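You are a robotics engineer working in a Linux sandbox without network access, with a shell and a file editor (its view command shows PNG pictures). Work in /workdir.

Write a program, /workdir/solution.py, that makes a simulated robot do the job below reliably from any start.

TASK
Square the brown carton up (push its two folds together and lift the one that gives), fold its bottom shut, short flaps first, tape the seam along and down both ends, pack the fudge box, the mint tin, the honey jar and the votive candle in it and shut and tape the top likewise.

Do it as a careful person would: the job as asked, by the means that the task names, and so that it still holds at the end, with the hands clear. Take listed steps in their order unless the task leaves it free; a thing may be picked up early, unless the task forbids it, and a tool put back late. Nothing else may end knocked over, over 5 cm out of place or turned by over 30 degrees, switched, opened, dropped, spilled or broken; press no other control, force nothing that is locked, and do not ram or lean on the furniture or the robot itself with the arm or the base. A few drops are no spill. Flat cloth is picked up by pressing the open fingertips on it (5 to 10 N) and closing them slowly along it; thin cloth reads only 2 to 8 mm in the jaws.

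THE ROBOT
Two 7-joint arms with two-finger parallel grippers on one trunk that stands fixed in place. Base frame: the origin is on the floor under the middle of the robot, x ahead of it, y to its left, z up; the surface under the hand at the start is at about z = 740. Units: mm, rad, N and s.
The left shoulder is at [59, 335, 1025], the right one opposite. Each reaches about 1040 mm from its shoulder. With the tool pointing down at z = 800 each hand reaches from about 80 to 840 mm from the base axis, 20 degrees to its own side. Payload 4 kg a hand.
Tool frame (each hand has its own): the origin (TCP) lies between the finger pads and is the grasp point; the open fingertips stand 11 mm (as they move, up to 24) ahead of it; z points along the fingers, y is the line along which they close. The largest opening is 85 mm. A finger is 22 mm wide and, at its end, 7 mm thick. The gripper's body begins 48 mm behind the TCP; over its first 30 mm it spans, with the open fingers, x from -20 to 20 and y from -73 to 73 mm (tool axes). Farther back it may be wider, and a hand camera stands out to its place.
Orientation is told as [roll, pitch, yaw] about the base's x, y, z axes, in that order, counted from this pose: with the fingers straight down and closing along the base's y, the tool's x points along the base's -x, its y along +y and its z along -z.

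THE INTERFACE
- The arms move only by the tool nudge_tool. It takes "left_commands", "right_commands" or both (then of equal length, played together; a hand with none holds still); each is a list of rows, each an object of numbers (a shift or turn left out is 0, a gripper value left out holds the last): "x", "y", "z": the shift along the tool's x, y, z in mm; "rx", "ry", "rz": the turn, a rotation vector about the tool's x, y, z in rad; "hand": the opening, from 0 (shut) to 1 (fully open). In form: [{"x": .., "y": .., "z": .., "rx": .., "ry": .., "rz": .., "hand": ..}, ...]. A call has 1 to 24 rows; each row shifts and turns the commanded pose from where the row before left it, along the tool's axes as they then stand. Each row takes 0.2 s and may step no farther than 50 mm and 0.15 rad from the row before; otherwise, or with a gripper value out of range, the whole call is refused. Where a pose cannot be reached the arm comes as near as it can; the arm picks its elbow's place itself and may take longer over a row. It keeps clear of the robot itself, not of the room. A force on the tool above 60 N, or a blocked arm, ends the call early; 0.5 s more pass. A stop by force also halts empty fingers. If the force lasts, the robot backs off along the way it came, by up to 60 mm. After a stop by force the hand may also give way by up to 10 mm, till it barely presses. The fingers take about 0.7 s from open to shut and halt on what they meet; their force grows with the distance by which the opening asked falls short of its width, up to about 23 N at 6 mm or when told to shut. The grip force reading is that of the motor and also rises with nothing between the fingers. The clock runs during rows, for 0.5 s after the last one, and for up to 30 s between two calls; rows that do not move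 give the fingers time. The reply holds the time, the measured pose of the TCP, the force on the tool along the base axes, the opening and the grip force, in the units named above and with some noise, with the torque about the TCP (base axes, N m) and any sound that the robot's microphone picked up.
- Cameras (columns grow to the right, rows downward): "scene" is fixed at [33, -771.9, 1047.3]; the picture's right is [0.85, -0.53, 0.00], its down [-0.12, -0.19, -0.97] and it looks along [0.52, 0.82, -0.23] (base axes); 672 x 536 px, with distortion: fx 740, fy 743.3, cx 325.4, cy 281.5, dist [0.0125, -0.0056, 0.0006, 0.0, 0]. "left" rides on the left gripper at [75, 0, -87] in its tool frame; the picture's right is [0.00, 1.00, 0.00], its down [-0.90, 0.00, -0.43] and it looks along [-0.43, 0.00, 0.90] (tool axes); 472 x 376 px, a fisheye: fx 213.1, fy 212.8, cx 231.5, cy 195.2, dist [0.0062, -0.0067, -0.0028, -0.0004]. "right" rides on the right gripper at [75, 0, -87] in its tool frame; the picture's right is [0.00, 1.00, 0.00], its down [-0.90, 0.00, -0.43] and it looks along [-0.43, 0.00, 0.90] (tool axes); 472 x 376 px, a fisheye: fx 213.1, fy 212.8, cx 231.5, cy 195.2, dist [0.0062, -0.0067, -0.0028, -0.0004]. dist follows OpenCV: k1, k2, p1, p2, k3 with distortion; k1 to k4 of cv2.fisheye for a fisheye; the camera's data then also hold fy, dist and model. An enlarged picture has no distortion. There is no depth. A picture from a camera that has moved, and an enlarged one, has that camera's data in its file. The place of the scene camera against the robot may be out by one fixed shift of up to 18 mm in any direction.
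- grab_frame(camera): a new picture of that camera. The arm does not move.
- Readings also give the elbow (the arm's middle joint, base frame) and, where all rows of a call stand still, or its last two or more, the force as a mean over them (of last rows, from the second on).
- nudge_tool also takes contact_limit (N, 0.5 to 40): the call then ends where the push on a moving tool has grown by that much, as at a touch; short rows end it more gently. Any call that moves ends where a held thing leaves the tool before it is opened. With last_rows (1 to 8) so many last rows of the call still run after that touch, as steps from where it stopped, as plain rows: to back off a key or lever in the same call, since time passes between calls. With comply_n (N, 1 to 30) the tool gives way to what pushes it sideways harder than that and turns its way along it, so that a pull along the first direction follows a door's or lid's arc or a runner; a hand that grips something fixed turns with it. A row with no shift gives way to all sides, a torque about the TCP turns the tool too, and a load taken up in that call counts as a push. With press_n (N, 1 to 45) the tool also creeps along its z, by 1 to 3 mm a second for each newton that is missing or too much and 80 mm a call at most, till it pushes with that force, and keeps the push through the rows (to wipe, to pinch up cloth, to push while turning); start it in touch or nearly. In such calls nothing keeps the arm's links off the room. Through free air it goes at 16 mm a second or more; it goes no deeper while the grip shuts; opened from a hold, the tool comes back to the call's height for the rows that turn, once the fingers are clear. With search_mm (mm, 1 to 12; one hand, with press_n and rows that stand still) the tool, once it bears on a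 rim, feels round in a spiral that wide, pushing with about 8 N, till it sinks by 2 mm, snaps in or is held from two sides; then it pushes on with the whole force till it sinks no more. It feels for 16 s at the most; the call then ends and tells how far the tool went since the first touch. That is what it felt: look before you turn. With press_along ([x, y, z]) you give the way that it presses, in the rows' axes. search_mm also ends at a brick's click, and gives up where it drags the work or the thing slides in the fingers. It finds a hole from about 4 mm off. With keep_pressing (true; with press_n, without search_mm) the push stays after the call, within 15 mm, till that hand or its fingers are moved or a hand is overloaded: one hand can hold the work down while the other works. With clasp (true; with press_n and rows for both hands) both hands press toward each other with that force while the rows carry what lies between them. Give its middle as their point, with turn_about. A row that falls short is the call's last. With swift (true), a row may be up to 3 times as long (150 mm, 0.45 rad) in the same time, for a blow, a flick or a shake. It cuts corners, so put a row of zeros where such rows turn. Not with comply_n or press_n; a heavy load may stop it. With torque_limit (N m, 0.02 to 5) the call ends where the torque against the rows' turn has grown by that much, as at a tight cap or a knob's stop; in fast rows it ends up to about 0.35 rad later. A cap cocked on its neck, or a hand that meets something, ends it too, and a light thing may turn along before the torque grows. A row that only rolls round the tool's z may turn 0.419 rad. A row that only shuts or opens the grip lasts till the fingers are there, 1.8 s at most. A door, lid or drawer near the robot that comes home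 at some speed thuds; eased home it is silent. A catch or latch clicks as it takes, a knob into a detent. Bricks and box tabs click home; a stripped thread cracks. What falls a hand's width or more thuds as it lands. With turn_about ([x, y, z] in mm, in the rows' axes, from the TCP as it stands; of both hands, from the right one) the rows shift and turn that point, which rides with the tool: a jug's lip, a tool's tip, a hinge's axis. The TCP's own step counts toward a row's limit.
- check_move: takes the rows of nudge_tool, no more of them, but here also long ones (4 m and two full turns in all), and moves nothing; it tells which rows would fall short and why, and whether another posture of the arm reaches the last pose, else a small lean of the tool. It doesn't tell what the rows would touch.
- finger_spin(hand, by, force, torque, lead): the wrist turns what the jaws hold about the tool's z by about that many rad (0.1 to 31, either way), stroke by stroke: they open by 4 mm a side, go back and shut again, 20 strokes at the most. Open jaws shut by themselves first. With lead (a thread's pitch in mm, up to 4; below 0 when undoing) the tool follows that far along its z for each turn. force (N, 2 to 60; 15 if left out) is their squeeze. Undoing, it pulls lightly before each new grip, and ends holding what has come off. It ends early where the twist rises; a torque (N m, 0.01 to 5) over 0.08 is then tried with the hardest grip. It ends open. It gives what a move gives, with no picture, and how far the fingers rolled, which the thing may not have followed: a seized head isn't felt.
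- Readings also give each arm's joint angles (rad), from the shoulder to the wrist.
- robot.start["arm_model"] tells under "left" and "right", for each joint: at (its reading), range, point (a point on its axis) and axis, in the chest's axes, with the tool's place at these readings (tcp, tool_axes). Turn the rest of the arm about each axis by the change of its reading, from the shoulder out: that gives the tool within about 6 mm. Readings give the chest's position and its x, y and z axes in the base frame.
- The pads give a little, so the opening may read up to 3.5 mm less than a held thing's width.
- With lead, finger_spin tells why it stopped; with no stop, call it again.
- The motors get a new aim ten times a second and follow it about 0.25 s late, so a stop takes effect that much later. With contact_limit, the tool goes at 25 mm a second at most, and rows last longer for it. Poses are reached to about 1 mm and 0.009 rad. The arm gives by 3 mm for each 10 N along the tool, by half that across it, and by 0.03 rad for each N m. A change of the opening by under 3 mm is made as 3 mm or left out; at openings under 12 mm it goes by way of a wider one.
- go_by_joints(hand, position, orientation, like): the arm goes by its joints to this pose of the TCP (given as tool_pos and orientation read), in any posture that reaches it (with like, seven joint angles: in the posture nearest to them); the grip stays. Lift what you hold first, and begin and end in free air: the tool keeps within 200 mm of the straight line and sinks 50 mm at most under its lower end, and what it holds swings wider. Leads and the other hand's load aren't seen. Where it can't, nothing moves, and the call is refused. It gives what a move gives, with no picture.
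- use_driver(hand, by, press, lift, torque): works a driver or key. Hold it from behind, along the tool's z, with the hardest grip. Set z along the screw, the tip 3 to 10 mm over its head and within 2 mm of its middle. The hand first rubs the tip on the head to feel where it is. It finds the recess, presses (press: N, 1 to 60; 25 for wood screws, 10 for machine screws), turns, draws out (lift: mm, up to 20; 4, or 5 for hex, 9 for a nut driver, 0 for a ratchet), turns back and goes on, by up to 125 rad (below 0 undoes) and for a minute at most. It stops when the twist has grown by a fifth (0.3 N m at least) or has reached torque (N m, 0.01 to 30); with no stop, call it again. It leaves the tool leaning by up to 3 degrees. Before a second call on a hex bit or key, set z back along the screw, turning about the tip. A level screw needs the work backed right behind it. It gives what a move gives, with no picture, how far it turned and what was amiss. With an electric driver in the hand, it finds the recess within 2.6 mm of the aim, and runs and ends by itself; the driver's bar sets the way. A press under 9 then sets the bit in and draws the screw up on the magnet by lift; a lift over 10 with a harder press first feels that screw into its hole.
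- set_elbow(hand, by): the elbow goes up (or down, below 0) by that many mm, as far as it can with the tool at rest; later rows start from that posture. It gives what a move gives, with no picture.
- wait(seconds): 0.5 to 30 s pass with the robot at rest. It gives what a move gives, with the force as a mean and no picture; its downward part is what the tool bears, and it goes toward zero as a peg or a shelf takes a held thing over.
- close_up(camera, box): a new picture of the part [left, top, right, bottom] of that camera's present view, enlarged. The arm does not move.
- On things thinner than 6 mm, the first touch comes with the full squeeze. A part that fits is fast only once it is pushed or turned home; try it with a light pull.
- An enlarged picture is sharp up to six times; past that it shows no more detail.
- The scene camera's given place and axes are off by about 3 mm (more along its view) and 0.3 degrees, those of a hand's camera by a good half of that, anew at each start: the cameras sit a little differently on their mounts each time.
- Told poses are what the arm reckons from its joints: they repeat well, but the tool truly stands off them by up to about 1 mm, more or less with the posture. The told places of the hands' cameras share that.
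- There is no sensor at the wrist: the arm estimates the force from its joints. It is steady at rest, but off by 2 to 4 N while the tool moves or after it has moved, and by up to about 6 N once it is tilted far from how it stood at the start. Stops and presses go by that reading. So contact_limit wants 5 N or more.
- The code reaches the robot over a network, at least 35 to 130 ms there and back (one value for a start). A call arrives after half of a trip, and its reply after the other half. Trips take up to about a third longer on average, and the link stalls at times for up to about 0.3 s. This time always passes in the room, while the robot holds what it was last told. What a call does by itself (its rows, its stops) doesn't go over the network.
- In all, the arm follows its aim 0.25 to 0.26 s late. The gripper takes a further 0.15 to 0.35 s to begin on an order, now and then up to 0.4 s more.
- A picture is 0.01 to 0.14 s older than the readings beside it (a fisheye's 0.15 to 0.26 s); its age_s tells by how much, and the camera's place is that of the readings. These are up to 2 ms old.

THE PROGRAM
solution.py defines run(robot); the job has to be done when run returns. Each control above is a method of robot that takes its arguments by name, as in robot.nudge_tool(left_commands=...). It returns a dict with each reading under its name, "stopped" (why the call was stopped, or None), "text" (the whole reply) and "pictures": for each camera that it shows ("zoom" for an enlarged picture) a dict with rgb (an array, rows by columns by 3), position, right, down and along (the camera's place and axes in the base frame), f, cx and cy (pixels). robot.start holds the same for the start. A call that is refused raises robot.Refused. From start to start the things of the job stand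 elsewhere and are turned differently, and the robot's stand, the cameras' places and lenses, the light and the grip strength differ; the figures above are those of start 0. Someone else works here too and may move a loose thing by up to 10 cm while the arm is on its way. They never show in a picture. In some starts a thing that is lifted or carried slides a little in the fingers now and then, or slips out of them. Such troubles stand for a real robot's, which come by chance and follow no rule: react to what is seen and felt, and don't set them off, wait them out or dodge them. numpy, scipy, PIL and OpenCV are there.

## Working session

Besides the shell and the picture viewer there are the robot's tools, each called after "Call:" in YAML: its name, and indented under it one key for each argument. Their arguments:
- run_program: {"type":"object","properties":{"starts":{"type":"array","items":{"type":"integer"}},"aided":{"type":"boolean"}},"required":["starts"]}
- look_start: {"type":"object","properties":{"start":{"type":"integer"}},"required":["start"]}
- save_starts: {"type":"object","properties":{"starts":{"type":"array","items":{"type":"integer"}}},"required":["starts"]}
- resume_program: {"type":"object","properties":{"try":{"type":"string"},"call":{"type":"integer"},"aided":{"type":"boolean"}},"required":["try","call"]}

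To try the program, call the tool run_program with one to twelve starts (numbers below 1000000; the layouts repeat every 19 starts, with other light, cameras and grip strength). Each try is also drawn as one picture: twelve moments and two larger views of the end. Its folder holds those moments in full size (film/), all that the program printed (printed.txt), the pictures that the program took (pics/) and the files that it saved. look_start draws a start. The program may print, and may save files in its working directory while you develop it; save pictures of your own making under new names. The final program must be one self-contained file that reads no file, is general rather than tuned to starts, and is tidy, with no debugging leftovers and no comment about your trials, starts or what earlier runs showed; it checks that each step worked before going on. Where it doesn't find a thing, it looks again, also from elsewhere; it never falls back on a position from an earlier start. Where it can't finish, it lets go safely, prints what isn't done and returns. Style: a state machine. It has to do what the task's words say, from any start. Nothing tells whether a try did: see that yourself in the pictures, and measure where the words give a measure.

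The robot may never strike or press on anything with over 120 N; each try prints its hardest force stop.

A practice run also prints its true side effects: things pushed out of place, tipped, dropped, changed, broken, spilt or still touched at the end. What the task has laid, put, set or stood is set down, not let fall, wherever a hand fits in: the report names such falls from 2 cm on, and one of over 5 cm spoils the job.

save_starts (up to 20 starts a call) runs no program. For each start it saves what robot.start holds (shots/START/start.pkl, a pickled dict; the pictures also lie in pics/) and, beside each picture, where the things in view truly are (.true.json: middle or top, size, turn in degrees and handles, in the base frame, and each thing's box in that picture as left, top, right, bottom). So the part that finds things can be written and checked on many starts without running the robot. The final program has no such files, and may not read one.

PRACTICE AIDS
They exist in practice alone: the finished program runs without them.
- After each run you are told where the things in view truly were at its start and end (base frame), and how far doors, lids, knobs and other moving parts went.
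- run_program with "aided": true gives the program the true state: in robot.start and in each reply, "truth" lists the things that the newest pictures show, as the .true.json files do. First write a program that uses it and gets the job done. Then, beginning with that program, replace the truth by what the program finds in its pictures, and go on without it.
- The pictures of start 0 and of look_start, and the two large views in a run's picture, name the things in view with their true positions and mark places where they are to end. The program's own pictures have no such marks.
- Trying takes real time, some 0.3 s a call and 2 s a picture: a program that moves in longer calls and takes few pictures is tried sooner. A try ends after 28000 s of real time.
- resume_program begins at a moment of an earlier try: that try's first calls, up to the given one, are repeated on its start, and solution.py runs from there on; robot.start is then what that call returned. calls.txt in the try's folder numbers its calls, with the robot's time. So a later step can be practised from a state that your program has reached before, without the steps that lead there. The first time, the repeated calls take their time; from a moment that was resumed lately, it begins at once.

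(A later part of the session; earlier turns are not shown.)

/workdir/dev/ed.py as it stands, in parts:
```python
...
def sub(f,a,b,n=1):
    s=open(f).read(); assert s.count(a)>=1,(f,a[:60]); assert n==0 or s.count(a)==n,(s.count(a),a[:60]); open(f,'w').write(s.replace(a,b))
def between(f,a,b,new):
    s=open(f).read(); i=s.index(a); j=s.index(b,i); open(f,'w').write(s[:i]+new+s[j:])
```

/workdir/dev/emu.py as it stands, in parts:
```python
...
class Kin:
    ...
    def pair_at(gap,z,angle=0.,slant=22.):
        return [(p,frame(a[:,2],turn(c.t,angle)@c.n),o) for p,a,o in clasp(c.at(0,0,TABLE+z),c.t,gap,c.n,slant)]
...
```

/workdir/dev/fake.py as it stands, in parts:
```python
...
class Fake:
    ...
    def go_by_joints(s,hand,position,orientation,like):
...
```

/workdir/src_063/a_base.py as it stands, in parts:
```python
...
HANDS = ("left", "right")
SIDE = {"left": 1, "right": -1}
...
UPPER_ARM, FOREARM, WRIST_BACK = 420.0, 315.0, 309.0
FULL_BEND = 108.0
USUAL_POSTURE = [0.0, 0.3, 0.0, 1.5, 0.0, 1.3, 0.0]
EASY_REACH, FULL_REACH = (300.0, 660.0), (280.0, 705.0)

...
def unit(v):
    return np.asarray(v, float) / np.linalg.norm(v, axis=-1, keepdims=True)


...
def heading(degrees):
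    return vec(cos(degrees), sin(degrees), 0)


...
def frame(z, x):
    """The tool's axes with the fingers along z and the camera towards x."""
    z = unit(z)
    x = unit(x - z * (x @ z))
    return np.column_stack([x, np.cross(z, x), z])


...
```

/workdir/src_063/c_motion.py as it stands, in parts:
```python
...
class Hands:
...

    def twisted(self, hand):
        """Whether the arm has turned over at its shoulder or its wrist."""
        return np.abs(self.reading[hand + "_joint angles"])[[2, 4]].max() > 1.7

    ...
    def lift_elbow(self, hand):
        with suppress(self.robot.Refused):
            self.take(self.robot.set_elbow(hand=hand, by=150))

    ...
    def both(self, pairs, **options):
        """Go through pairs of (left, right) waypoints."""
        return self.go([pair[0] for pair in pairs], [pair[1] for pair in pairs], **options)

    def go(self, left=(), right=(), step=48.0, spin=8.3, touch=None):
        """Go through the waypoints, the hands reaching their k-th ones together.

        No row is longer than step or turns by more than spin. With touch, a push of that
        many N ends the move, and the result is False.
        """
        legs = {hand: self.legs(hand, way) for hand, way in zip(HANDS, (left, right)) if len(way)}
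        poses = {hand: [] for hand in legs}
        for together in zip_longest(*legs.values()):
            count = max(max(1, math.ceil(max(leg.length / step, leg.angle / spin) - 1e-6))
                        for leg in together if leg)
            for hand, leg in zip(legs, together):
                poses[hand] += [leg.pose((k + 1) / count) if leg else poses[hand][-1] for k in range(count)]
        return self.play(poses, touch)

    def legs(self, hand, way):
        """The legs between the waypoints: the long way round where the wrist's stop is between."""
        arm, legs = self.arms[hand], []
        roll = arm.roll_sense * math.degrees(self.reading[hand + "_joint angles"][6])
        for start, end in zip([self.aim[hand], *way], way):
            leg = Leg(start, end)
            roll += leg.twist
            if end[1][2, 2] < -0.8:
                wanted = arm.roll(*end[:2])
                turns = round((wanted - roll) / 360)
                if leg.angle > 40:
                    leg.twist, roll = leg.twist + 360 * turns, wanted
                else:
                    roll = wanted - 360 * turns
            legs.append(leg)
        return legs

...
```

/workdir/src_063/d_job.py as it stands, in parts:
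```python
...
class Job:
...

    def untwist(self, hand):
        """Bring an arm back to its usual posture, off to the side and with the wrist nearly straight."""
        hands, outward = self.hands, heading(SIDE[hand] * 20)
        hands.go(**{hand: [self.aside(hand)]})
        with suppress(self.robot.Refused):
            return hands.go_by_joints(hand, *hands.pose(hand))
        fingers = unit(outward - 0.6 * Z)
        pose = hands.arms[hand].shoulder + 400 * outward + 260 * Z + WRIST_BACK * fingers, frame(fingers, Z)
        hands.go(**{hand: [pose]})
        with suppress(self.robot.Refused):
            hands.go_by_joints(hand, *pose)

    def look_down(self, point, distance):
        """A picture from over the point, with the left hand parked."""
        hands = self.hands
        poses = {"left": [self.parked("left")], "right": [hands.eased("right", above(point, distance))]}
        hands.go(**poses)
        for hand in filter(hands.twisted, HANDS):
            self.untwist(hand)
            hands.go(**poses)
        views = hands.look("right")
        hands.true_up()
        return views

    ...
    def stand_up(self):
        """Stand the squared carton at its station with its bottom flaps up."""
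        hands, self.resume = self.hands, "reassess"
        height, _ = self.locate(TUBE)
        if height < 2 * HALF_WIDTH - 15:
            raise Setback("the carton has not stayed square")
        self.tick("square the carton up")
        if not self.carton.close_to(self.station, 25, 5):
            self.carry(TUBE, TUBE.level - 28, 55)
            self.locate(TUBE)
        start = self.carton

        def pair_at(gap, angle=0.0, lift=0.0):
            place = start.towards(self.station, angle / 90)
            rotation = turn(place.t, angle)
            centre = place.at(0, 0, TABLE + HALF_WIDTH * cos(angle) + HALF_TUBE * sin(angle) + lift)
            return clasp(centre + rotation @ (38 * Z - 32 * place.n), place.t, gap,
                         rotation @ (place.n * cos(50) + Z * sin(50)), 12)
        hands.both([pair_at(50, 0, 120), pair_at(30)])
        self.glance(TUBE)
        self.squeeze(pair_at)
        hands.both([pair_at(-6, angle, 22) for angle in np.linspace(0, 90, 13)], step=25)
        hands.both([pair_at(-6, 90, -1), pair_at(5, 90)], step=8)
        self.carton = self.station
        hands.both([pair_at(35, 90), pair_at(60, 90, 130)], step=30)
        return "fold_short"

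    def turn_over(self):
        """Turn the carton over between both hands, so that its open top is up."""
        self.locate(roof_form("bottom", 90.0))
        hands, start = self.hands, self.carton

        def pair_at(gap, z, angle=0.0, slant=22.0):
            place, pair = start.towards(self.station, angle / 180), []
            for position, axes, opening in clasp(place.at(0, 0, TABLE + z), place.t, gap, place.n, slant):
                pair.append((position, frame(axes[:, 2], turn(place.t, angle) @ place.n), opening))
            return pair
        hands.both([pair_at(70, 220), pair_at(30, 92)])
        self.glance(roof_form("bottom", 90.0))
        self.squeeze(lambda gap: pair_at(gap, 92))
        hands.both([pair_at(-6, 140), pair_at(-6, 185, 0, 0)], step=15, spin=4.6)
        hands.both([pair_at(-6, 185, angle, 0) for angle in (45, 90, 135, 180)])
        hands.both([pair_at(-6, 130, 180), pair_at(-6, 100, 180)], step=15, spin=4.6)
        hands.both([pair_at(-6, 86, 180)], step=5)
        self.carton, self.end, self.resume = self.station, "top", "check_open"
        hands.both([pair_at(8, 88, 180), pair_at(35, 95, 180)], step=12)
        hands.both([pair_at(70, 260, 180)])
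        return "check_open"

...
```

```bash
cd /workdir; cat dev/dbg.py; cat dev/b.py; cat dev/fake.py
```

```text
# ======== development harness (not part of the solution)
import pickle, base64, traceback
np.set_printoptions(precision=1, suppress=True, linewidth=200)
_F=[]
def log(*a):
    if not _F: _F.append(open('log.txt','w'))
    print(*a,file=_F[0],flush=True)
class _Spy:
    def __init__(s,r): s.r=r; s.start=r.start; s.Refused=r.Refused; s.n=CALL; s.last=r.start; s.job=None; s.P={}; s.K=set()
    def __getattr__(s,name):
        def f(**kw):
            s.n+=1; r=getattr(s.r,name)(**kw); s.last=r
            if name=='check_move': pass
            elif name!='grab_frame': s.line(name,r,kw)
            else: s.seen(r,kw['camera'])
            return r
        return f
    def things(s,r):
        t=r.get('truth') or []; t=t['things'] if isinstance(t,dict) else t
        return {x['name'].replace('brown carton ','').replace(' flap',''):x for x in t}
    def carton(s,T):
        c=T.get('brown carton')
        if not c: return ''
        out=''
        if 'left wall' in T and 'right wall' in T:
            m=(np.array(T['left wall']['centre'])+T['right wall']['centre'])/2; out='C(%.0f %.0f %.0f)'%tuple(m)
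        out+=' y%d t%d '%(c['yaw']+90,c['tilt'])
        e=s.job.end[0]
        return out+' '.join('%s=%d'%(''.join(w[0] for w in n.split()),x['now']) for n,x in sorted(T.items()) if 'now' in x and (n=='right wall' or n.split()[1][0]==e and abs(x['now'])>=1))
    def line(s,name,r,kw):
        fr=[f for f in traceback.extract_stack() if f.name in vars(Job) and f.name not in('run','step')]
        H=s.job.hands; out=''
        for n,x in s.things(r).items():
            if n in('fudge box','mint tin','honey jar','votive candle','green tape gun','leaflet'):
                c=np.array(x['centre'],float); o=s.P.get(n); held=[h for h in HANDS if H.load[h] and H.load[h] in n]
                if held:
                    p,R=np.array(r[held[0]+'_tool_pos']),Rotation.from_euler('xyz',r[held[0]+'_orientation']).as_matrix()@np.diag([-1.,1,-1]); c=R.T@(c-p); key=n+' held'; o=s.P.get(key); s.P.pop(n,None)
                    if o is None or norm(c-o)>3: log('    HELD',n,c,'tilt',x.get('tilt')); s.P[key]=c
                else:
                    s.P.pop(n+' held',None)
                    if o is None and c[2]<800 and n in s.K or o is not None and norm(c-o)>3: log('    MOVED' if o is not None else '    LAID',n,o,c,'yaw',x.get('yaw'),'tilt',x.get('tilt'))
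                    if o is None or norm(c-o)>3: s.P[n]=c
                    s.K.add(n)
        for h in HANDS:
            if h+'_commands' in kw or kw.get('hand')==h:
                out+=' %s F[%.0f %.0f %.0f] e[%.0f %.0f %.0f] g%.0f q[%s] E[%.0f %.0f %.0f]'%(h[0].upper(),*(np.array(r[h+'_ft_force'])-H.zero[h]),*(np.array(r[h+'_tool_pos'])-H.aim[h][0]),r[h+'_width'],' '.join('%.1f'%v for v in r[h+'_joint angles']),*r[h+'_elbow'])
        txt=[l for l in r['text'].split('\n') if not l.startswith(('time_s','left_','right_','chest','left joints','right joints','stops so far'))]
        if out or txt: log(' #%d t%.0f %s:%d'%(s.n,r['time_s'],fr[-1].name if fr else '',fr[-1].lineno if fr else 0),out,s.carton(s.things(r)) if TRUTH else '',*['\n    TXT '+t[:300] for t in txt])
    def seen(s,r,cam): s.T=s.things(r); log(' #%d pic %s'%(s.n,cam),s.carton(s.T))
_fit=fit
def fit(views,shape,values,*a,**k):
    r=_fit(views,shape,values,*a,**k); nm=shape.__qualname__.split('.')[0]
    log('   fit',nm,r.values,'s%.2f'%r.support,'d',r.doubt)
    if DRAW:
        for v in views:
            im=(v.picture['rgb']*(0.6+0.4*v.layers['seen'][...,None])).astype(np.uint8); im=cv2.resize(im,None,fx=1.5,fy=1.5); ps=shape(*r.values)
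            for (pts,_),(i,j,sh,n) in zip(ps,silhouette(v,ps)):
                for u,w in v.project(pts[i]*(1-sh)+pts[j]*sh): cv2.circle(im,(int((u+.5)*1.5),int((w+.5)*1.5)),0,(255,0,255),1)
            _N[0]+=1; cv2.imwrite('fit_%03d_%s.jpg'%(_N[0],nm),im[...,::-1])
    return r
_N=[0]
_look=Hands.look
def _lk(self,*hs):
    V=_look(self,*hs)
    for h,v in zip(hs,V): pickle.dump((dict(v.picture),self.table[h],*self.pose(h),self.opening(h),{x:self.pose(x) for x in HANDS},getattr(self.robot,'T',None)),open('v_%03d_%s.pkl'%(self.robot.n,h),'wb'))
    return V
Hands.look=_lk
def run(robot):
    spy=_Spy(robot); job=spy.job=Job(spy)
    first=[None]
    if BLOB:
        d=pickle.loads(base64.b64decode(BLOB)); first[0]=d.pop('_state'); h=d.pop('_hands')
        dec=lambda v:Place(*v[1]) if isinstance(v,tuple) and v and isinstance(v[0],str) and v[0]=='P' else {k:dec(x) for k,x in v.items()} if isinstance(v,dict) else v
        job.__dict__.update(dec(d)); job.gun_hold=Hold(*job.gun_hold); first[0]='spot_gun' if first[0]=='tape' else first[0]; job.hands.table=h['table']; job.hands.load=h['load']
    def wrap_state(state):
        step=getattr(job,state)
        def st():
            if first[0]:
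                nxt,first[0]=first[0],None; return nxt
            enc=lambda v:('P',v.values) if isinstance(v,Place) else tuple(v) if isinstance(v,Hold) else {k:enc(x) for k,x in v.items()} if isinstance(v,dict) else v
            d=enc({k:v for k,v in job.__dict__.items() if k not in('robot','hands') and not callable(v)}); d['_state']=state; d['_hands']=dict(table=job.hands.table,load=job.hands.load)
            pickle.dump(d,open('ck_%03d_%s.pkl'%(spy.n,state),'wb'))
            log('STATE',state,job.end,'call',spy.n,'carton',np.array(job.carton.values),'station',job.station and np.array(job.station.values))
            if STOP==state+':'+job.end: return None
            try: return step()
            except Exception as e: log('SETBACK',repr(e)); raise
        setattr(job,state,st)
    for name in 'survey reassess square_up stand_up fold_short fold_long tape seek_gun spot_gun topple_gun flip_gun stand_back check_tape turn_over check_open pack seek_good finish'.split(): wrap_state(name)
    job.run()

_ts=taped_share
def taped_share(*a):
    r=_ts(*a); log('   taped %.2f'%r); return r

_ci=colour_inside
def colour_inside(*a):
    r=_ci(*a); log('   inside %.2f'%r); return r
_legs=Hands.legs
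def _lg(self,hand,way):
    L=_legs(self,hand,way)
    for l in L:
        if abs(l.twist)>181: log('   LONG',hand,'%.0f'%l.twist)
    return L
Hands.legs=_lg
_ut=Hands.go_by_joints
def _u(self,hand,*a): log('   UNTWIST',hand,self.reading[hand+'_joint angles']); _ut(self,hand,*a)
Hands.go_by_joints=_u
import sys,base64,glob
# b.py [stop=state:end] [from=run:start:call] [final]
o=dict(a.split('=') if '=' in a else (a,1) for a in sys.argv[1:])
src=''.join(open(f).read() for f in sorted(glob.glob('/workdir/src/*.py')))
if 'final' not in o:
    blob,call=None,0
    if 'from' in o:
        r,k,c=o['from'].split(':'); call=int(c); f=glob.glob('/workdir/runs/%03d_start%s/ck_%03d_*.pkl'%(int(r),k,call))[-1]; print('resume',f.split('/')[-2:],call)
        blob=base64.b64encode(open(f,'rb').read()).decode()
    src+='\nBLOB=%r\nCALL=%d\nSTOP=%r\nDRAW=True\nTRUTH=True\n'%(blob,call,o.get('stop'))+open('/workdir/dev/dbg.py').read()
    if 'x' in o: src+=open('/workdir/dev/'+o['x']).read()
open('/workdir/solution.py','w').write(src); compile(src,'solution.py','exec')
# kinematic replay of the whole job: fake.py [-v] [layouts...]
import emu,sys,glob,pickle,traceback
from emu import *
G=emu.__dict__
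class Refused(Exception): pass
def null(h,q):
    P,A,tcp,T=K[h].fk(q); J=np.vstack([np.cross(A,(tcp-P)/1000).T,A.T]); return np.linalg.svd(J)[2][-1]
class Fake:
    Refused=Refused
    def __init__(s,verbose):
        s.q={h:K[h].at.copy() for h in HANDS}; s.aim={h:K[h].fk(s.q[h])[2:] for h in HANDS}; s.w=dict.fromkeys(HANDS,85.); s.v=verbose; s.notes=[]; s.worst={}
        s.start=dict(S); s.start.update(s.read()); s.job=None
    def where(s):
        fr=[f for f in traceback.extract_stack() if f.name in vars(Job) and f.name!='run']
        return '%s:%s:%d'%(s.job.end[0],fr[-1].name,fr[-1].lineno)
    def read(s,text=''):
        r=dict(text=text+'heard: rip snap',stopped=None)
        for h in HANDS:
            P,A,p,R=K[h].fk(s.q[h])
            r.update({h+'_tool_pos':p,h+'_orientation':Rotation.from_matrix(R@TOOL_AT_REST).as_euler('xyz'),h+'_width':s.w[h],h+'_ft_force':np.zeros(3),h+'_joint angles':s.q[h].copy(),h+'_elbow':P[3]})
        return r
    def say(s,hs,tag=''):
        if s.v: print(s.where(),tag,*[h[0].upper()+' '+show(h,s.q[h]) for h in hs])
    def wait(s,seconds): return s.read()
    def watch(s):
        PL,_,tl,_=K['left'].fk(s.q['left']); PR,_,tr,_=K['right'].fk(s.q['right']); u=np.linspace(0,1,8)[:,None]
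        pts=lambda P,t:np.vstack([a+(b-a)*u for a,b in((P[1],P[3]),(P[3],P[5]),(P[5],P[5]+(t-P[5])*.6))])
        d=np.linalg.norm(pts(PL,tl)[:,None]-pts(PR,tr)[None],axis=2).min(); m={'arms':d}
        for h in HANDS:
            q=s.q[h]; m[h[0]+'lim']=100*np.min(np.delete(K[h].lim[:,1]-np.abs(q),3)); m[h[0]+'j6']=100*abs(q[5])
        for k,v in m.items():
            if v<s.worst.get(k,(1e9,))[0]: s.worst[k]=(round(v),s.where())
    def nudge_tool(s,contact_limit=None,**kw):
        hs=[h for h in HANDS if h+'_commands' in kw]; text=''
        for k in range(len(kw[hs[0]+'_commands'])):
            for h in hs:
                r=kw[h+'_commands'][k]; p,R=s.aim[h]
                for f in(.5,1):
                    p1,R1=p+R@vec(r['x'],r['y'],r['z'])*f,R@Rotation.from_rotvec(vec(r['rx'],r['ry'],r['rz'])*f).as_matrix()
                    s.q[h]=K[h].ik(s.q[h],p1,R1,n=8)
                s.aim[h]=p1,R1
                if 'hand' in r:
                    g=s.job.next_good(); w=s.where()
                    s.w[h]=r['hand']*85 or (22 if 'shut_on_gun' in w else g.width if ':pick' in w else 0)
                _,_,p,R=K[h].fk(s.q[h]); e,a=norm(p-p1),Rotation.from_matrix(R.T@R1).magnitude()
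                if e>4 or a>0.03:
                    s.aim[h]=p,R; text='%s hand out of reach: row %d (short by %.1f mm and %.3f rad)\n'%(h,k+1,e,a); s.notes.append('short '+h[0]+' '+s.where()+' '+show(h,s.q[h]))
            s.watch()
            if text: break
        s.say(hs); return s.read(text)
    def set_elbow(s,hand,by):
        q=s.q[hand]; z0=z=K[hand].fk(q)[0][3][2]; sg=np.sign(by)
        for _ in range(80):
            n=null(hand,q)*0.05; c=[K[hand].ik(q+d,*s.aim[hand]) for d in(n,-n)]; zs=[K[hand].fk(x)[0][3][2] for x in c]; i=int(np.argmax(sg*np.array(zs)))
            if sg*(zs[i]-z)<0.3 or np.any(np.abs(c[i])>=K[hand].lim[:,1]-1e-3): break
            q,z=c[i],zs[i]
            if abs(z-z0)>=abs(by): break
        s.q[hand]=q; s.say([hand],'ELBOW'); return s.read()
    def go_by_joints(s,hand,position,orientation,like):
        p,R=np.array(position),Rotation.from_euler('xyz',orientation).as_matrix()@TOOL_AT_REST; like=np.array(like,float); best=None
        for j7 in(-2,0,2):
            q=K[hand].ik(np.r_[like[:6],j7],p,R,n=60)
            for _ in range(40):
                n=null(hand,q); q=K[hand].ik(q+n*np.clip(n@(like-q),-.2,.2),p,R)
            if norm(K[hand].fk(q)[2]-p)<1 and(best is None or norm(q-like)<norm(best-like)): best=q
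        p0=s.aim[hand][0]; T=np.array([K[hand].fk(s.q[hand]+(best-s.q[hand])*u)[2]-(p0+(p-p0)*u) for u in np.linspace(0,1,15)])
        ok=np.linalg.norm(T,axis=1).max()<200 and T[:,2].min()>-50
        s.notes.append(('joints ' if ok else 'REFUSED ')+hand[0]+' '+s.job.end[0]+' '+str(s.job.resume)+(' '+str(s.q[hand]) if s.v or not ok else ''))
        if not ok: raise Refused('no way')
        s.q[hand]=best; s.aim[hand]=p,R; s.say([hand],'JOINTS'); return s.read()
def cks():
    out={}
    for f in sorted(glob.glob('/workdir/runs/059_*/ck_004_square_up.pkl')+glob.glob('/workdir/runs/064_*/ck_004_square_up.pkl')): out[int(f.split('start')[1].split('/')[0])%19]=f
    return out
def setup(layout,verbose=False,tweak=None):
    rb=Fake(verbose); job=rb.job=Job(rb); d=pickle.load(open(cks()[layout],'rb')); d.pop('_state'); d.pop('_hands')
    dec=lambda v:Place(*v[1]) if isinstance(v,tuple) and v and isinstance(v[0],str) and v[0]=='P' else {k:dec(x) for k,x in v.items()} if isinstance(v,dict) else v
    job.__dict__.update(dec(d)); job.gun_hold=Hold(*job.gun_hold)
    if tweak: tweak(job)
    F=lambda v:Fit(np.array(v,float),1.,0)
    G.update(find_carton=lambda v,form,near,r:F([*near.values,*form.extra]),settle=lambda v,sh,p,extra=(),least=0:F([*p.values,*extra]),find_gun=lambda v,near,r:(near,'flat'),
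             place_by_handle=lambda v,near:near,fit=lambda *a:F(GUN_HANG),find_good=lambda v,g,near,*a:near,taped_share=lambda *a:1,lies_inside=lambda *a:True,short_flaps_down=lambda *a:True)
    Hands.look=lambda s,*hs:[None]*len(hs); Job.check_squeeze=lambda s:None
    def survey(): next(job.overviews()); return 'square_up'
    job.survey=survey
    return rb,job
def trial(a):
    layout,seed,verbose=a; rng=np.random.default_rng(seed)
    def tweak(job):
        if seed:
            job.station=Place(np.clip(job.station.x+rng.uniform(-30,30),370,470),np.clip(job.station.y+rng.uniform(-40,40),-310,-150))
            job.gun=Place(job.gun.x+rng.uniform(-60,60),job.gun.y+rng.uniform(-60,20),job.gun.yaw+rng.uniform(-30,30))
            job.goods={k:Place(p.x+rng.uniform(-50,50),max(p.y+rng.uniform(-50,50),job.station.y+200),rng.uniform(-90,90)) for k,p in job.goods.items()}
    rb,job=setup(layout,verbose,tweak)
    import io,contextlib; o=io.StringIO()
    with contextlib.redirect_stdout(sys.stdout if verbose else o): job.run()
    txt=[l[:70] for l in o.getvalue().split('\n') if l and 'is packed' not in l]
    return '%d/%d st(%d %d) %s %s %s'%(layout,seed,job.station.x,job.station.y,' '.join('%s=%d@%s'%(k,*v) for k,v in rb.worst.items() if v[0]<{'a':150,'l':10,'r':10}[k[0]]+(35 if 'j6' in k else 0)),rb.notes[:6],txt[:3])
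if __name__=='__main__':
    from multiprocessing import Pool
    v='-v' in sys.argv; A=[a for a in sys.argv[1:] if a!='-v'] or [str(k) for k in range(19)]
    jobs=[(int(a.split('/')[0]),int((a+'/0').split('/')[1]),v) for a in A]
    for r in (map if v else Pool(2).imap)(trial,jobs): print(r,flush=True)
```

```bash
cd /workdir/dev; cat ed.py; cat emu.py | head -60; OMP_NUM_THREADS=1 python3 fake.py 2>&1 | cut -c1-330; nproc
```

```text
import re
A,B,C,D=('/workdir/src/%s.py'%n for n in('a_base','b_vision','c_motion','d_job'))
def sub(f,a,b,n=1):
    s=open(f).read(); assert s.count(a)>=1,(f,a[:60]); assert n==0 or s.count(a)==n,(s.count(a),a[:60]); open(f,'w').write(s.replace(a,b))
def between(f,a,b,new):
    s=open(f).read(); i=s.index(a); j=s.index(b,i); open(f,'w').write(s[:i]+new+s[j:])
import sys,pickle
exec(''.join(open('/workdir/src/%s.py'%n).read() for n in('a_base','b_vision','c_motion','d_job')))
np.set_printoptions(precision=1,suppress=True,linewidth=200)
S=pickle.load(open('/workdir/shots/0/start.pkl','rb'))
def rot(a,t):
    x,y,z=a; K=np.array([[0,-z,y],[z,0,-x],[-y,x,0]]); return np.eye(3)+math.sin(t)*K+(1-math.cos(t))*K@K
class Kin:
    def __init__(s,hand):
        m=S['arm_model'][hand]; s.o=np.array(S['chest position']); s.P=np.array(m['point'],float)+s.o; s.A=unit(np.array(m['axis'],float)); s.tcp=np.array(m['tcp'],float)+s.o
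        s.T=Rotation.from_matrix(np.array(m['tool_axes'],float).T).as_matrix(); s.at=np.array(m['at']); s.lim=np.array(m['range'])
    def fk(s,q):
        P,A,tcp,T=s.P.copy(),s.A.copy(),s.tcp.copy(),s.T.copy()
        for i in range(7):
            R=rot(A[i],q[i]-s.at[i]); c=P[i].copy()
            P[i+1:]=(P[i+1:]-c)@R.T+c; A[i+1:]=A[i+1:]@R.T; tcp=R@(tcp-c)+c; T=R@T
        return P,A,tcp,T
    def ik(s,q,p,R,W=np.ones(7),bias=None,n=12):
        q=np.array(q,float)
        for _ in range(n):
            P,A,tcp,T=s.fk(q); e=np.r_[(p-tcp)/1000,Rotation.from_matrix(R@T.T).as_rotvec()]
            J=np.vstack([np.cross(A,(tcp-P)/1000).T,A.T]); w=W.copy()
            for __ in range(3):
                Jw=J*w; Ji=(Jw.T@np.linalg.inv(Jw@J.T+1e-6*np.eye(6))); d=Ji@e
                out=(q<=s.lim[:,0]+1e-6)&(d<0)|(q>=s.lim[:,1]-1e-6)&(d>0)
                if not (out&(w>0)).any(): break
                w[out]=0
            if bias is not None and _==0: d+=(np.eye(7)-Ji@J)@bias(q)
            q=np.clip(q+d/max(1,np.abs(d).max()/0.2),*s.lim.T)
            if np.abs(e).max()<1e-4: break
        return q
K={h:Kin(h) for h in HANDS}
def follow(h,q,way,**k):
    _,_,p,R=K[h].fk(q); cur=(p,R)
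    for w in way:
        leg=Leg(cur,w); n=max(1,math.ceil(max(leg.length/24,leg.angle/4)))
        for i in range(n): q=K[h].ik(q,*leg.pose((i+1)/n)[:2],**k)
        cur=w
    return q
def show(h,q): return 'q%s E%s'%(np.array(q),K[h].fk(q)[0][3].round())
if __name__=='__main__':
    c=Place(392,-216,3)
    def pair_at(gap,z,angle=0.,slant=22.):
        return [(p,frame(a[:,2],turn(c.t,angle)@c.n),o) for p,a,o in clasp(c.at(0,0,TABLE+z),c.t,gap,c.n,slant)]
    for i,(h,q,pose) in enumerate((('left',[-0.1,0.2,-0.8,1.6,0.2,1.4,-0.7],(vec(380,144,SAFE_LEVEL),frame(-Z,X))),('right',[-0.1,0,-0.5,1.9,0,1.3,-0.4],above(c.at(0,0,TOP['bottom']),210)))):
        q=K[h].ik(q,*pose[:2]); print(h,show(h,q))
        for way in ([pair_at(70,220),pair_at(30,92)],[pair_at(-6,92),pair_at(-6,140),pair_at(-6,185,0,0)],[pair_at(-6,185,a,0) for a in(45,90,135,180)]):
            q=follow(h,q,[w[i] for w in way]); print(show(h,q))
0/0 st(440 -200) llim=0@b:stand_up:1213 lj6=1@b:squeeze:1172 rlim=0@b:stand_up:1219 rj6=38@t:fold_long:1290 ['joints r b check_tape', 'joints r t check_tape'] []
1/0 st(440 -200) llim=0@t:tip_gun:1420 lj6=1@b:squeeze:1172 rlim=0@b:stand_up:1219 rj6=30@b:square_up:1150 ['joints r b check_tape', 'joints r t check_tape'] []
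2/0 st(420 -280) llim=0@b:tip_gun:1420 lj6=24@t:turn_over:1241 rlim=0@b:stand_up:1219 rj6=4@t:pack:1682 ['REFUSED r b check_tape [-1.5  0.9 -2.1  1.6  0.9  2.  -0.4]', 'REFUSED r b check_tape [-1.2  1.  -1.8  1.7  1.9  1.1 -1.2]', 'REFUSED r b turn_over [-1.5  1.  -2.1  1.6  0.9  2.  -0.4]', 'REFUSED r b turn_over [-1.2  1.1 -1.
3/0 st(440 -200) llim=0@t:tip_gun:1420 lj6=1@b:square_up:1156 rlim=0@b:stand_up:1219 rj6=38@t:fold_long:1290 ['joints r b check_tape', 'joints r t check_tape'] []
4/0 st(390 -160) arms=127@t:lay_tape:1524 llim=0@b:tip_gun:1420 lj6=0@b:turn_over:1232 rlim=0@b:stand_up:1219 rj6=22@t:fold_long:1290 ['joints r t check_open'] []
5/0 st(450 -250) llim=0@t:tip_gun:1420 lj6=0@b:squeeze:1172 rlim=0@b:stand_up:1216 rj6=5@t:pack:1678 ['joints r b check_tape'] []
6/0 st(440 -200) llim=0@t:tip_gun:1420 lj6=1@b:squeeze:1172 rlim=0@b:stand_up:1219 rj6=38@t:fold_long:1290 ['joints r b check_tape', 'joints r t check_tape'] []
7/0 st(440 -200) llim=0@t:tip_gun:1420 lj6=1@b:squeeze:1172 rlim=0@b:stand_up:1219 rj6=33@b:square_up:1150 ['joints r b check_tape', 'joints r t check_tape'] []
8/0 st(440 -200) llim=0@b:tip_gun:1420 lj6=1@b:squeeze:1172 rlim=0@b:stand_up:1219 rj6=12@t:pack:1682 ['joints r b check_tape', 'joints r t check_tape'] []
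9/0 st(440 -170) arms=136@t:lay_tape:1524 llim=1@t:tip_gun:1420 lj6=22@b:squeeze:1172 rlim=0@b:fold_long:1287 rj6=33@t:fold_long:1290 ['joints r b check_tape', 'joints r t check_tape'] []
10/0 st(440 -190) arms=147@t:lay_tape:1524 llim=0@t:tip_gun:1420 lj6=4@b:squeeze:1172 rlim=0@b:stand_up:1219 rj6=36@t:fold_long:1290 ['joints r b check_tape', 'joints r t check_tape'] []
11/0 st(430 -240) llim=0@b:square_up:1154 lj6=2@b:square_up:1154 rlim=0@b:stand_up:1216 rj6=0@t:pack:1678 ['REFUSED l b fold_short [-1.5  1.  -2.1  1.6 -2.2 -2.   2.7]', 'joints l b fold_short', 'joints r t check_tape'] []
12/0 st(440 -260) arms=106@t:lay_tape:1521 llim=0@t:look_down:979 lj6=1@b:turn_over:1235 rlim=0@b:stand_up:1219 rj6=1@t:pack:1682 ['joints r b check_tape', 'REFUSED l t check_open [-1.5  1.  -2.1  1.6 -2.2 -2.   2.7]', 'joints l t check_open'] []
13/0 st(410 -270) arms=142@t:lay_tape:1521 llim=0@b:tip_gun:1420 lj6=0@b:squeeze:1172 rlim=0@b:stand_up:1216 rj6=25@b:square_up:1154 ['REFUSED r b check_tape [-1.6  0.9 -2.   1.6  0.8  1.9 -0.3]', 'REFUSED r b check_tape [-1.2  0.9 -1.7  1.7  1.8  1.  -1.2]', 'REFUSED r b turn_over [-1.5  1.  -2.1  1.6  0.9  2.  -0.4]', 'REFUSED
14/0 st(390 -220) arms=139@t:lay_tape:1521 llim=0@b:untwist:966 lj6=0@b:square_up:1154 rlim=0@b:stand_up:1216 rj6=43@b:feel_down:1389 ['REFUSED l b reassess [-1.5  1.  -2.1  1.6  0.9  2.  -0.4]', 'REFUSED l b reassess [-1.1  1.1 -1.8  1.7  1.9  1.2 -1.1]', 'REFUSED l b fold_short [-1.5  1.  -2.1  1.6  0.9  2.  -0.4]', 'REFUSED l
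15/0 st(440 -200) llim=0@t:tip_gun:1420 lj6=2@b:squeeze:1172 rlim=0@b:stand_up:1219 rj6=38@t:fold_long:1290 ['joints r b check_tape', 'joints r t check_tape'] []
16/0 st(420 -230) arms=133@t:lay_tape:1521 llim=0@t:look_down:979 lj6=0@b:turn_over:1235 rlim=0@b:stand_up:1219 rj6=1@t:pack:1682 ['joints r b check_tape', 'REFUSED l t check_open [-1.5  1.  -2.1  1.6 -2.2 -2.   2.7]', 'joints l t check_open', 'joints r t check_tape'] []
17/0 st(440 -210) llim=0@t:tip_gun:1420 lj6=0@b:squeeze:1172 rlim=0@b:stand_up:1219 rj6=8@t:pack:1682 ['joints r b check_tape', 'joints r t check_tape'] []
18/0 st(440 -220) llim=2@b:tip_gun:1420 lj6=0@b:squeeze:1172 rlim=0@b:stand_up:1219 rj6=6@t:pack:1678 ['joints r b check_tape', 'joints r t check_tape'] []
2
```

```bash
cd /workdir; grep -h "look_down" runs/064_*/log.txt | python3 -c "
import sys,re,numpy as np
Q={'L':[],'R':[]}
for l in sys.stdin:
    for h,q in re.findall(r' ([LR]) F.*?q\[([^\]]*)\]',l): Q[h].append([float(x) for x in q.split()])
np.set_printoptions(precision=1,suppress=True)
for h in Q:
    q=np.array(Q[h]); print(h,len(q)); print(np.percentile(q,[0,2,10,50,90,98,100],axis=0))
"; grep -h UNTWIST runs/064_*/log.txt
```

```text
L 169
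[[-0.8 -0.8 -1.9  1.4 -2.3 -1.9 -2.8]
 [-0.5 -0.8 -1.9  1.5 -2.3 -1.8 -1.4]
 [-0.4  0.1 -1.1  1.5 -0.1  1.4 -0.9]
 [ 0.2  0.2 -0.5  1.6  0.1  1.4 -0.6]
 [ 1.3  0.4  0.9  1.6  0.3  1.4 -0.4]
 [ 2.7  0.9  1.6  1.7  0.8  1.7  1.6]
 [ 3.   0.9  2.   1.7  2.4  1.7  1.7]]
R 169
[[-1.2 -0.4 -1.5  1.1 -0.3  1.  -0.9]
 [-1.  -0.1 -1.3  1.5 -0.2  1.  -0.8]
 [-0.8  0.  -1.1  1.6 -0.1  1.  -0.6]
 [-0.2  0.1 -0.6  1.9  0.   1.3 -0.4]
 [ 0.9  0.3  0.7  2.   0.2  1.5 -0.1]
 [ 2.3  0.4  1.9  2.1  0.4  1.6  0.1]
 [ 2.6  0.6  2.3  2.1  0.6  1.6  0.6]]
   UNTWIST left [-1.471, 0.988, -2.147, 1.56, -2.232, -2.053, 2.705]
   UNTWIST right [1.29, -0.496, 1.443, 1.609, 0.485, 1.593, 0.15]
   UNTWIST left [0.454, 0.347, 1.606, 1.609, 2.793, -1.55, -1.981]
   UNTWIST left [0.407, 0.435, 1.1, 1.777, 1.614, -0.447, -1.822]
   UNTWIST right [1.894, -0.099, 2.606, 1.597, 0.049, 1.461, 0.71]
   UNTWIST left [-1.464, 0.984, -2.142, 1.553, -2.229, -2.047, 2.712]
   UNTWIST left [-1.173, 0.984, -1.742, 1.717, -1.262, -1.094, 1.97]
   UNTWIST left [-1.491, 0.96, -2.108, 1.555, -2.248, -2.009, 2.749]
   UNTWIST left [-1.185, 0.937, -1.686, 1.719, -1.292, -1.025, 1.95]
   UNTWIST left [-1.466, 0.983, -2.128, 1.55, -2.229, -2.04, 2.73]
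   UNTWIST right [1.794, -0.103, 2.482, 1.599, 0.068, 1.463, 0.682]
   UNTWIST left [-1.477, 0.977, -2.133, 1.559, -2.236, -2.035, 2.719]
   UNTWIST left [-1.176, 0.97, -1.719, 1.719, -1.267, -1.07, 1.955]
   UNTWIST left [1.899, -0.105, 2.609, 1.592, 0.054, 1.463, 0.707]
   UNTWIST left [-1.463, 0.995, -2.15, 1.562, -2.227, -2.056, 2.704]
   UNTWIST right [1.396, -0.71, 1.244, 1.6, 0.67, 1.752, -0.093]
```

```bash
cd /workdir/dev; cat > e1.py <<'EOF'
from ed import *
sub(A,'''USUAL_POSTURE = [0.0, 0.3, 0.0, 1.5, 0.0, 1.3, 0.0]
''','''USUAL_POSTURE = [-0.3, 0.3, -0.4, 1.5, 0.0, 1.3, 0.0]
POSTURE_SLACK = [1.3, math.inf, 1.1, math.inf, 1.3, 1.0, math.inf]
''')
between(C,'    def twisted(self, hand):','    def go_by_joints','''    def joints(self, hand):
        return np.array(self.reading[hand + "_joint angles"], float)

    def astray(self, hand):
        """Whether an arm with its fingers down is far from its usual posture."""
        return np.any(np.abs(self.joints(hand) - USUAL_POSTURE) > POSTURE_SLACK)

''')
sub(C,'math.degrees(self.reading[hand + "_joint angles"][6])','math.degrees(self.joints(hand)[6])')
sub(C,'''    def go(self, left=(), right=(), step''','''    def reach(self, pair):
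        """Go to a pair of waypoints in stages, and lift an elbow that swings out till its wrist straightens."""
        legs = [self.legs(hand, [waypoint])[0] for hand, waypoint in zip(HANDS, pair)]
        for share in (1 / 3, 2 / 3, 1):
            self.both([[leg.pose(share) for leg in legs]])
            for hand in HANDS:
                if abs(self.joints(hand)[5]) < 1:
                    self.lift_elbow(hand)

    def go(self, left=(), right=(), step''')
between(D,'    def untwist(self, hand):','    def look_down','''    def untwist(self, hand):
        """Bring an arm back to its usual posture, off to the side; a wrist turns over best when nearly straight."""
        hands, outward, aside = self.hands, heading(SIDE[hand] * 20), self.aside(hand)[:2]
        fingers = unit(outward - 0.6 * Z)
        stretched = hands.arms[hand].shoulder + 400 * outward + 260 * Z + WRIST_BACK * fingers, frame(fingers, Z)
        for pose in (aside, stretched, aside):
            hands.go(**{hand: [pose]})
            hands.lift_elbow(hand)
            with suppress(self.robot.Refused):
                hands.go_by_joints(hand, *pose)
            if pose is aside and not hands.astray(hand):
                return

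''')
sub(D,'filter(hands.twisted, HANDS)','filter(hands.astray, HANDS)')
sub(D,'''        hands.both([pair_at(70, 220), pair_at(30, 92)])
''','''        hands.reach(pair_at(70, 220))
        hands.both([pair_at(30, 92)])
''')
sub(D,'''        hands.both([pair_at(50, 0, 120), pair_at(30)])
''','''        hands.reach(pair_at(50, 0, 120))
        hands.both([pair_at(30)])
''')
EOF
python3 e1.py; OMP_NUM_THREADS=1 python3 fake.py 2>&1 | cut -c1-400
```

```text
0/0 st(440 -200) arms=136@t:lay_tape:1537 llim=4@t:tip_gun:1436 lj6=11@b:square_up:1170 rlim=0@b:stand_up:1234 rj6=38@t:fold_long:1306 ['joints r b fold_long', 'joints r b check_tape', 'joints r t check_tape'] []
1/0 st(440 -200) arms=139@t:lay_tape:1540 llim=4@t:tip_gun:1436 rlim=0@b:stand_up:1234 rj6=30@b:square_up:1164 ['joints r b fold_long', 'joints r b check_tape', 'joints r t check_tape'] []
2/0 st(420 -280) llim=0@b:tip_gun:1436 lj6=29@b:carry:1207 rlim=0@b:stand_up:1234 rj6=3@t:pack:1694 ['joints r b check_tape', 'joints r t check_tape'] []
3/0 st(440 -200) arms=141@t:lay_tape:1540 llim=3@t:tip_gun:1436 lj6=1@b:square_up:1170 rlim=0@b:stand_up:1234 rj6=38@t:fold_long:1306 ['joints r b fold_long', 'joints r b check_tape', 'joints r t check_tape'] []
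4/0 st(390 -160) arms=92@t:lay_tape:1537 llim=0@b:squeeze:1186 lj6=7@b:square_up:1170 rlim=0@b:stand_up:1234 rj6=22@t:pack:1694 ['joints l b reassess', 'joints r b check_tape', 'joints r t fold_long', 'joints r t check_tape'] []
5/0 st(450 -250) arms=143@t:lay_tape:1537 llim=2@t:tip_gun:1436 lj6=20@b:square_up:1170 rlim=0@b:stand_up:1231 rj6=5@t:pack:1694 ['joints r b check_tape', 'joints r t check_tape'] []
6/0 st(440 -200) arms=136@t:lay_tape:1537 llim=4@t:tip_gun:1436 lj6=21@b:square_up:1170 rlim=0@b:stand_up:1234 rj6=38@t:fold_long:1306 ['joints r b fold_long', 'joints r b check_tape', 'joints r t check_tape'] []
7/0 st(440 -200) arms=139@t:lay_tape:1537 llim=4@t:tip_gun:1436 rlim=0@b:stand_up:1234 rj6=33@b:square_up:1164 ['joints r b fold_long', 'joints r b check_tape', 'joints r t check_tape'] []
8/0 st(440 -200) arms=135@t:lay_tape:1537 llim=4@t:tip_gun:1436 lj6=5@b:square_up:1170 rlim=0@b:stand_up:1234 rj6=15@t:pack:1698 ['joints r b fold_long', 'joints r b check_tape', 'joints r t check_tape'] []
9/0 st(440 -170) arms=129@t:lay_tape:1540 llim=4@t:tip_gun:1436 lj6=43@t:pick:1648 rlim=0@b:fold_long:1303 rj6=33@t:fold_long:1306 ['joints r b fold_long', 'joints r b check_tape', 'joints r t check_tape'] []
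10/0 st(440 -190) arms=134@t:lay_tape:1540 llim=4@t:tip_gun:1436 rlim=0@b:stand_up:1234 rj6=36@t:fold_long:1306 ['joints r b fold_long', 'joints r b check_tape', 'joints r t check_tape'] []
11/0 st(430 -240) llim=0@b:square_up:1168 lj6=2@b:square_up:1168 rlim=0@b:stand_up:1231 rj6=0@t:pack:1694 ['joints r t check_tape'] []
12/0 st(440 -260) llim=1@b:tip_gun:1436 lj6=31@b:square_up:1170 rlim=0@b:stand_up:1234 rj6=1@t:pack:1698 ['joints r b check_tape', 'joints r t check_tape'] []
13/0 st(410 -270) llim=0@b:tip_gun:1436 lj6=0@b:squeeze:1186 rlim=0@b:stand_up:1231 rj6=2@t:pack:1694 ['joints r b check_tape', 'joints r t check_tape'] []
14/0 st(390 -220) llim=0@b:untwist:982 lj6=0@b:square_up:1168 rlim=0@b:stand_up:1231 rj6=43@b:feel_down:1405 ['joints l b reassess', 'joints r t check_tape'] []
15/0 st(440 -200) arms=135@t:lay_tape:1537 llim=4@t:tip_gun:1436 lj6=17@b:square_up:1170 rlim=0@b:stand_up:1234 rj6=38@t:fold_long:1306 ['joints r b fold_long', 'joints r b check_tape', 'joints r t check_tape'] []
16/0 st(420 -230) llim=2@t:tip_gun:1436 lj6=23@b:square_up:1170 rlim=0@b:stand_up:1234 rj6=1@t:pack:1698 ['joints r b check_tape', 'joints r t check_tape'] []
17/0 st(440 -210) arms=132@t:lay_tape:1537 llim=4@t:tip_gun:1436 lj6=15@t:pick:1648 rlim=0@b:stand_up:1234 rj6=8@t:pack:1694 ['joints r b check_tape', 'joints r t check_tape'] []
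18/0 st(440 -220) arms=101@t:lay_tape:1537 llim=3@b:tip_gun:1436 lj6=36@b:square_up:1170 rlim=0@b:stand_up:1234 rj6=6@t:pack:1694 ['joints r b check_tape', 'joints r t check_tape'] []
```

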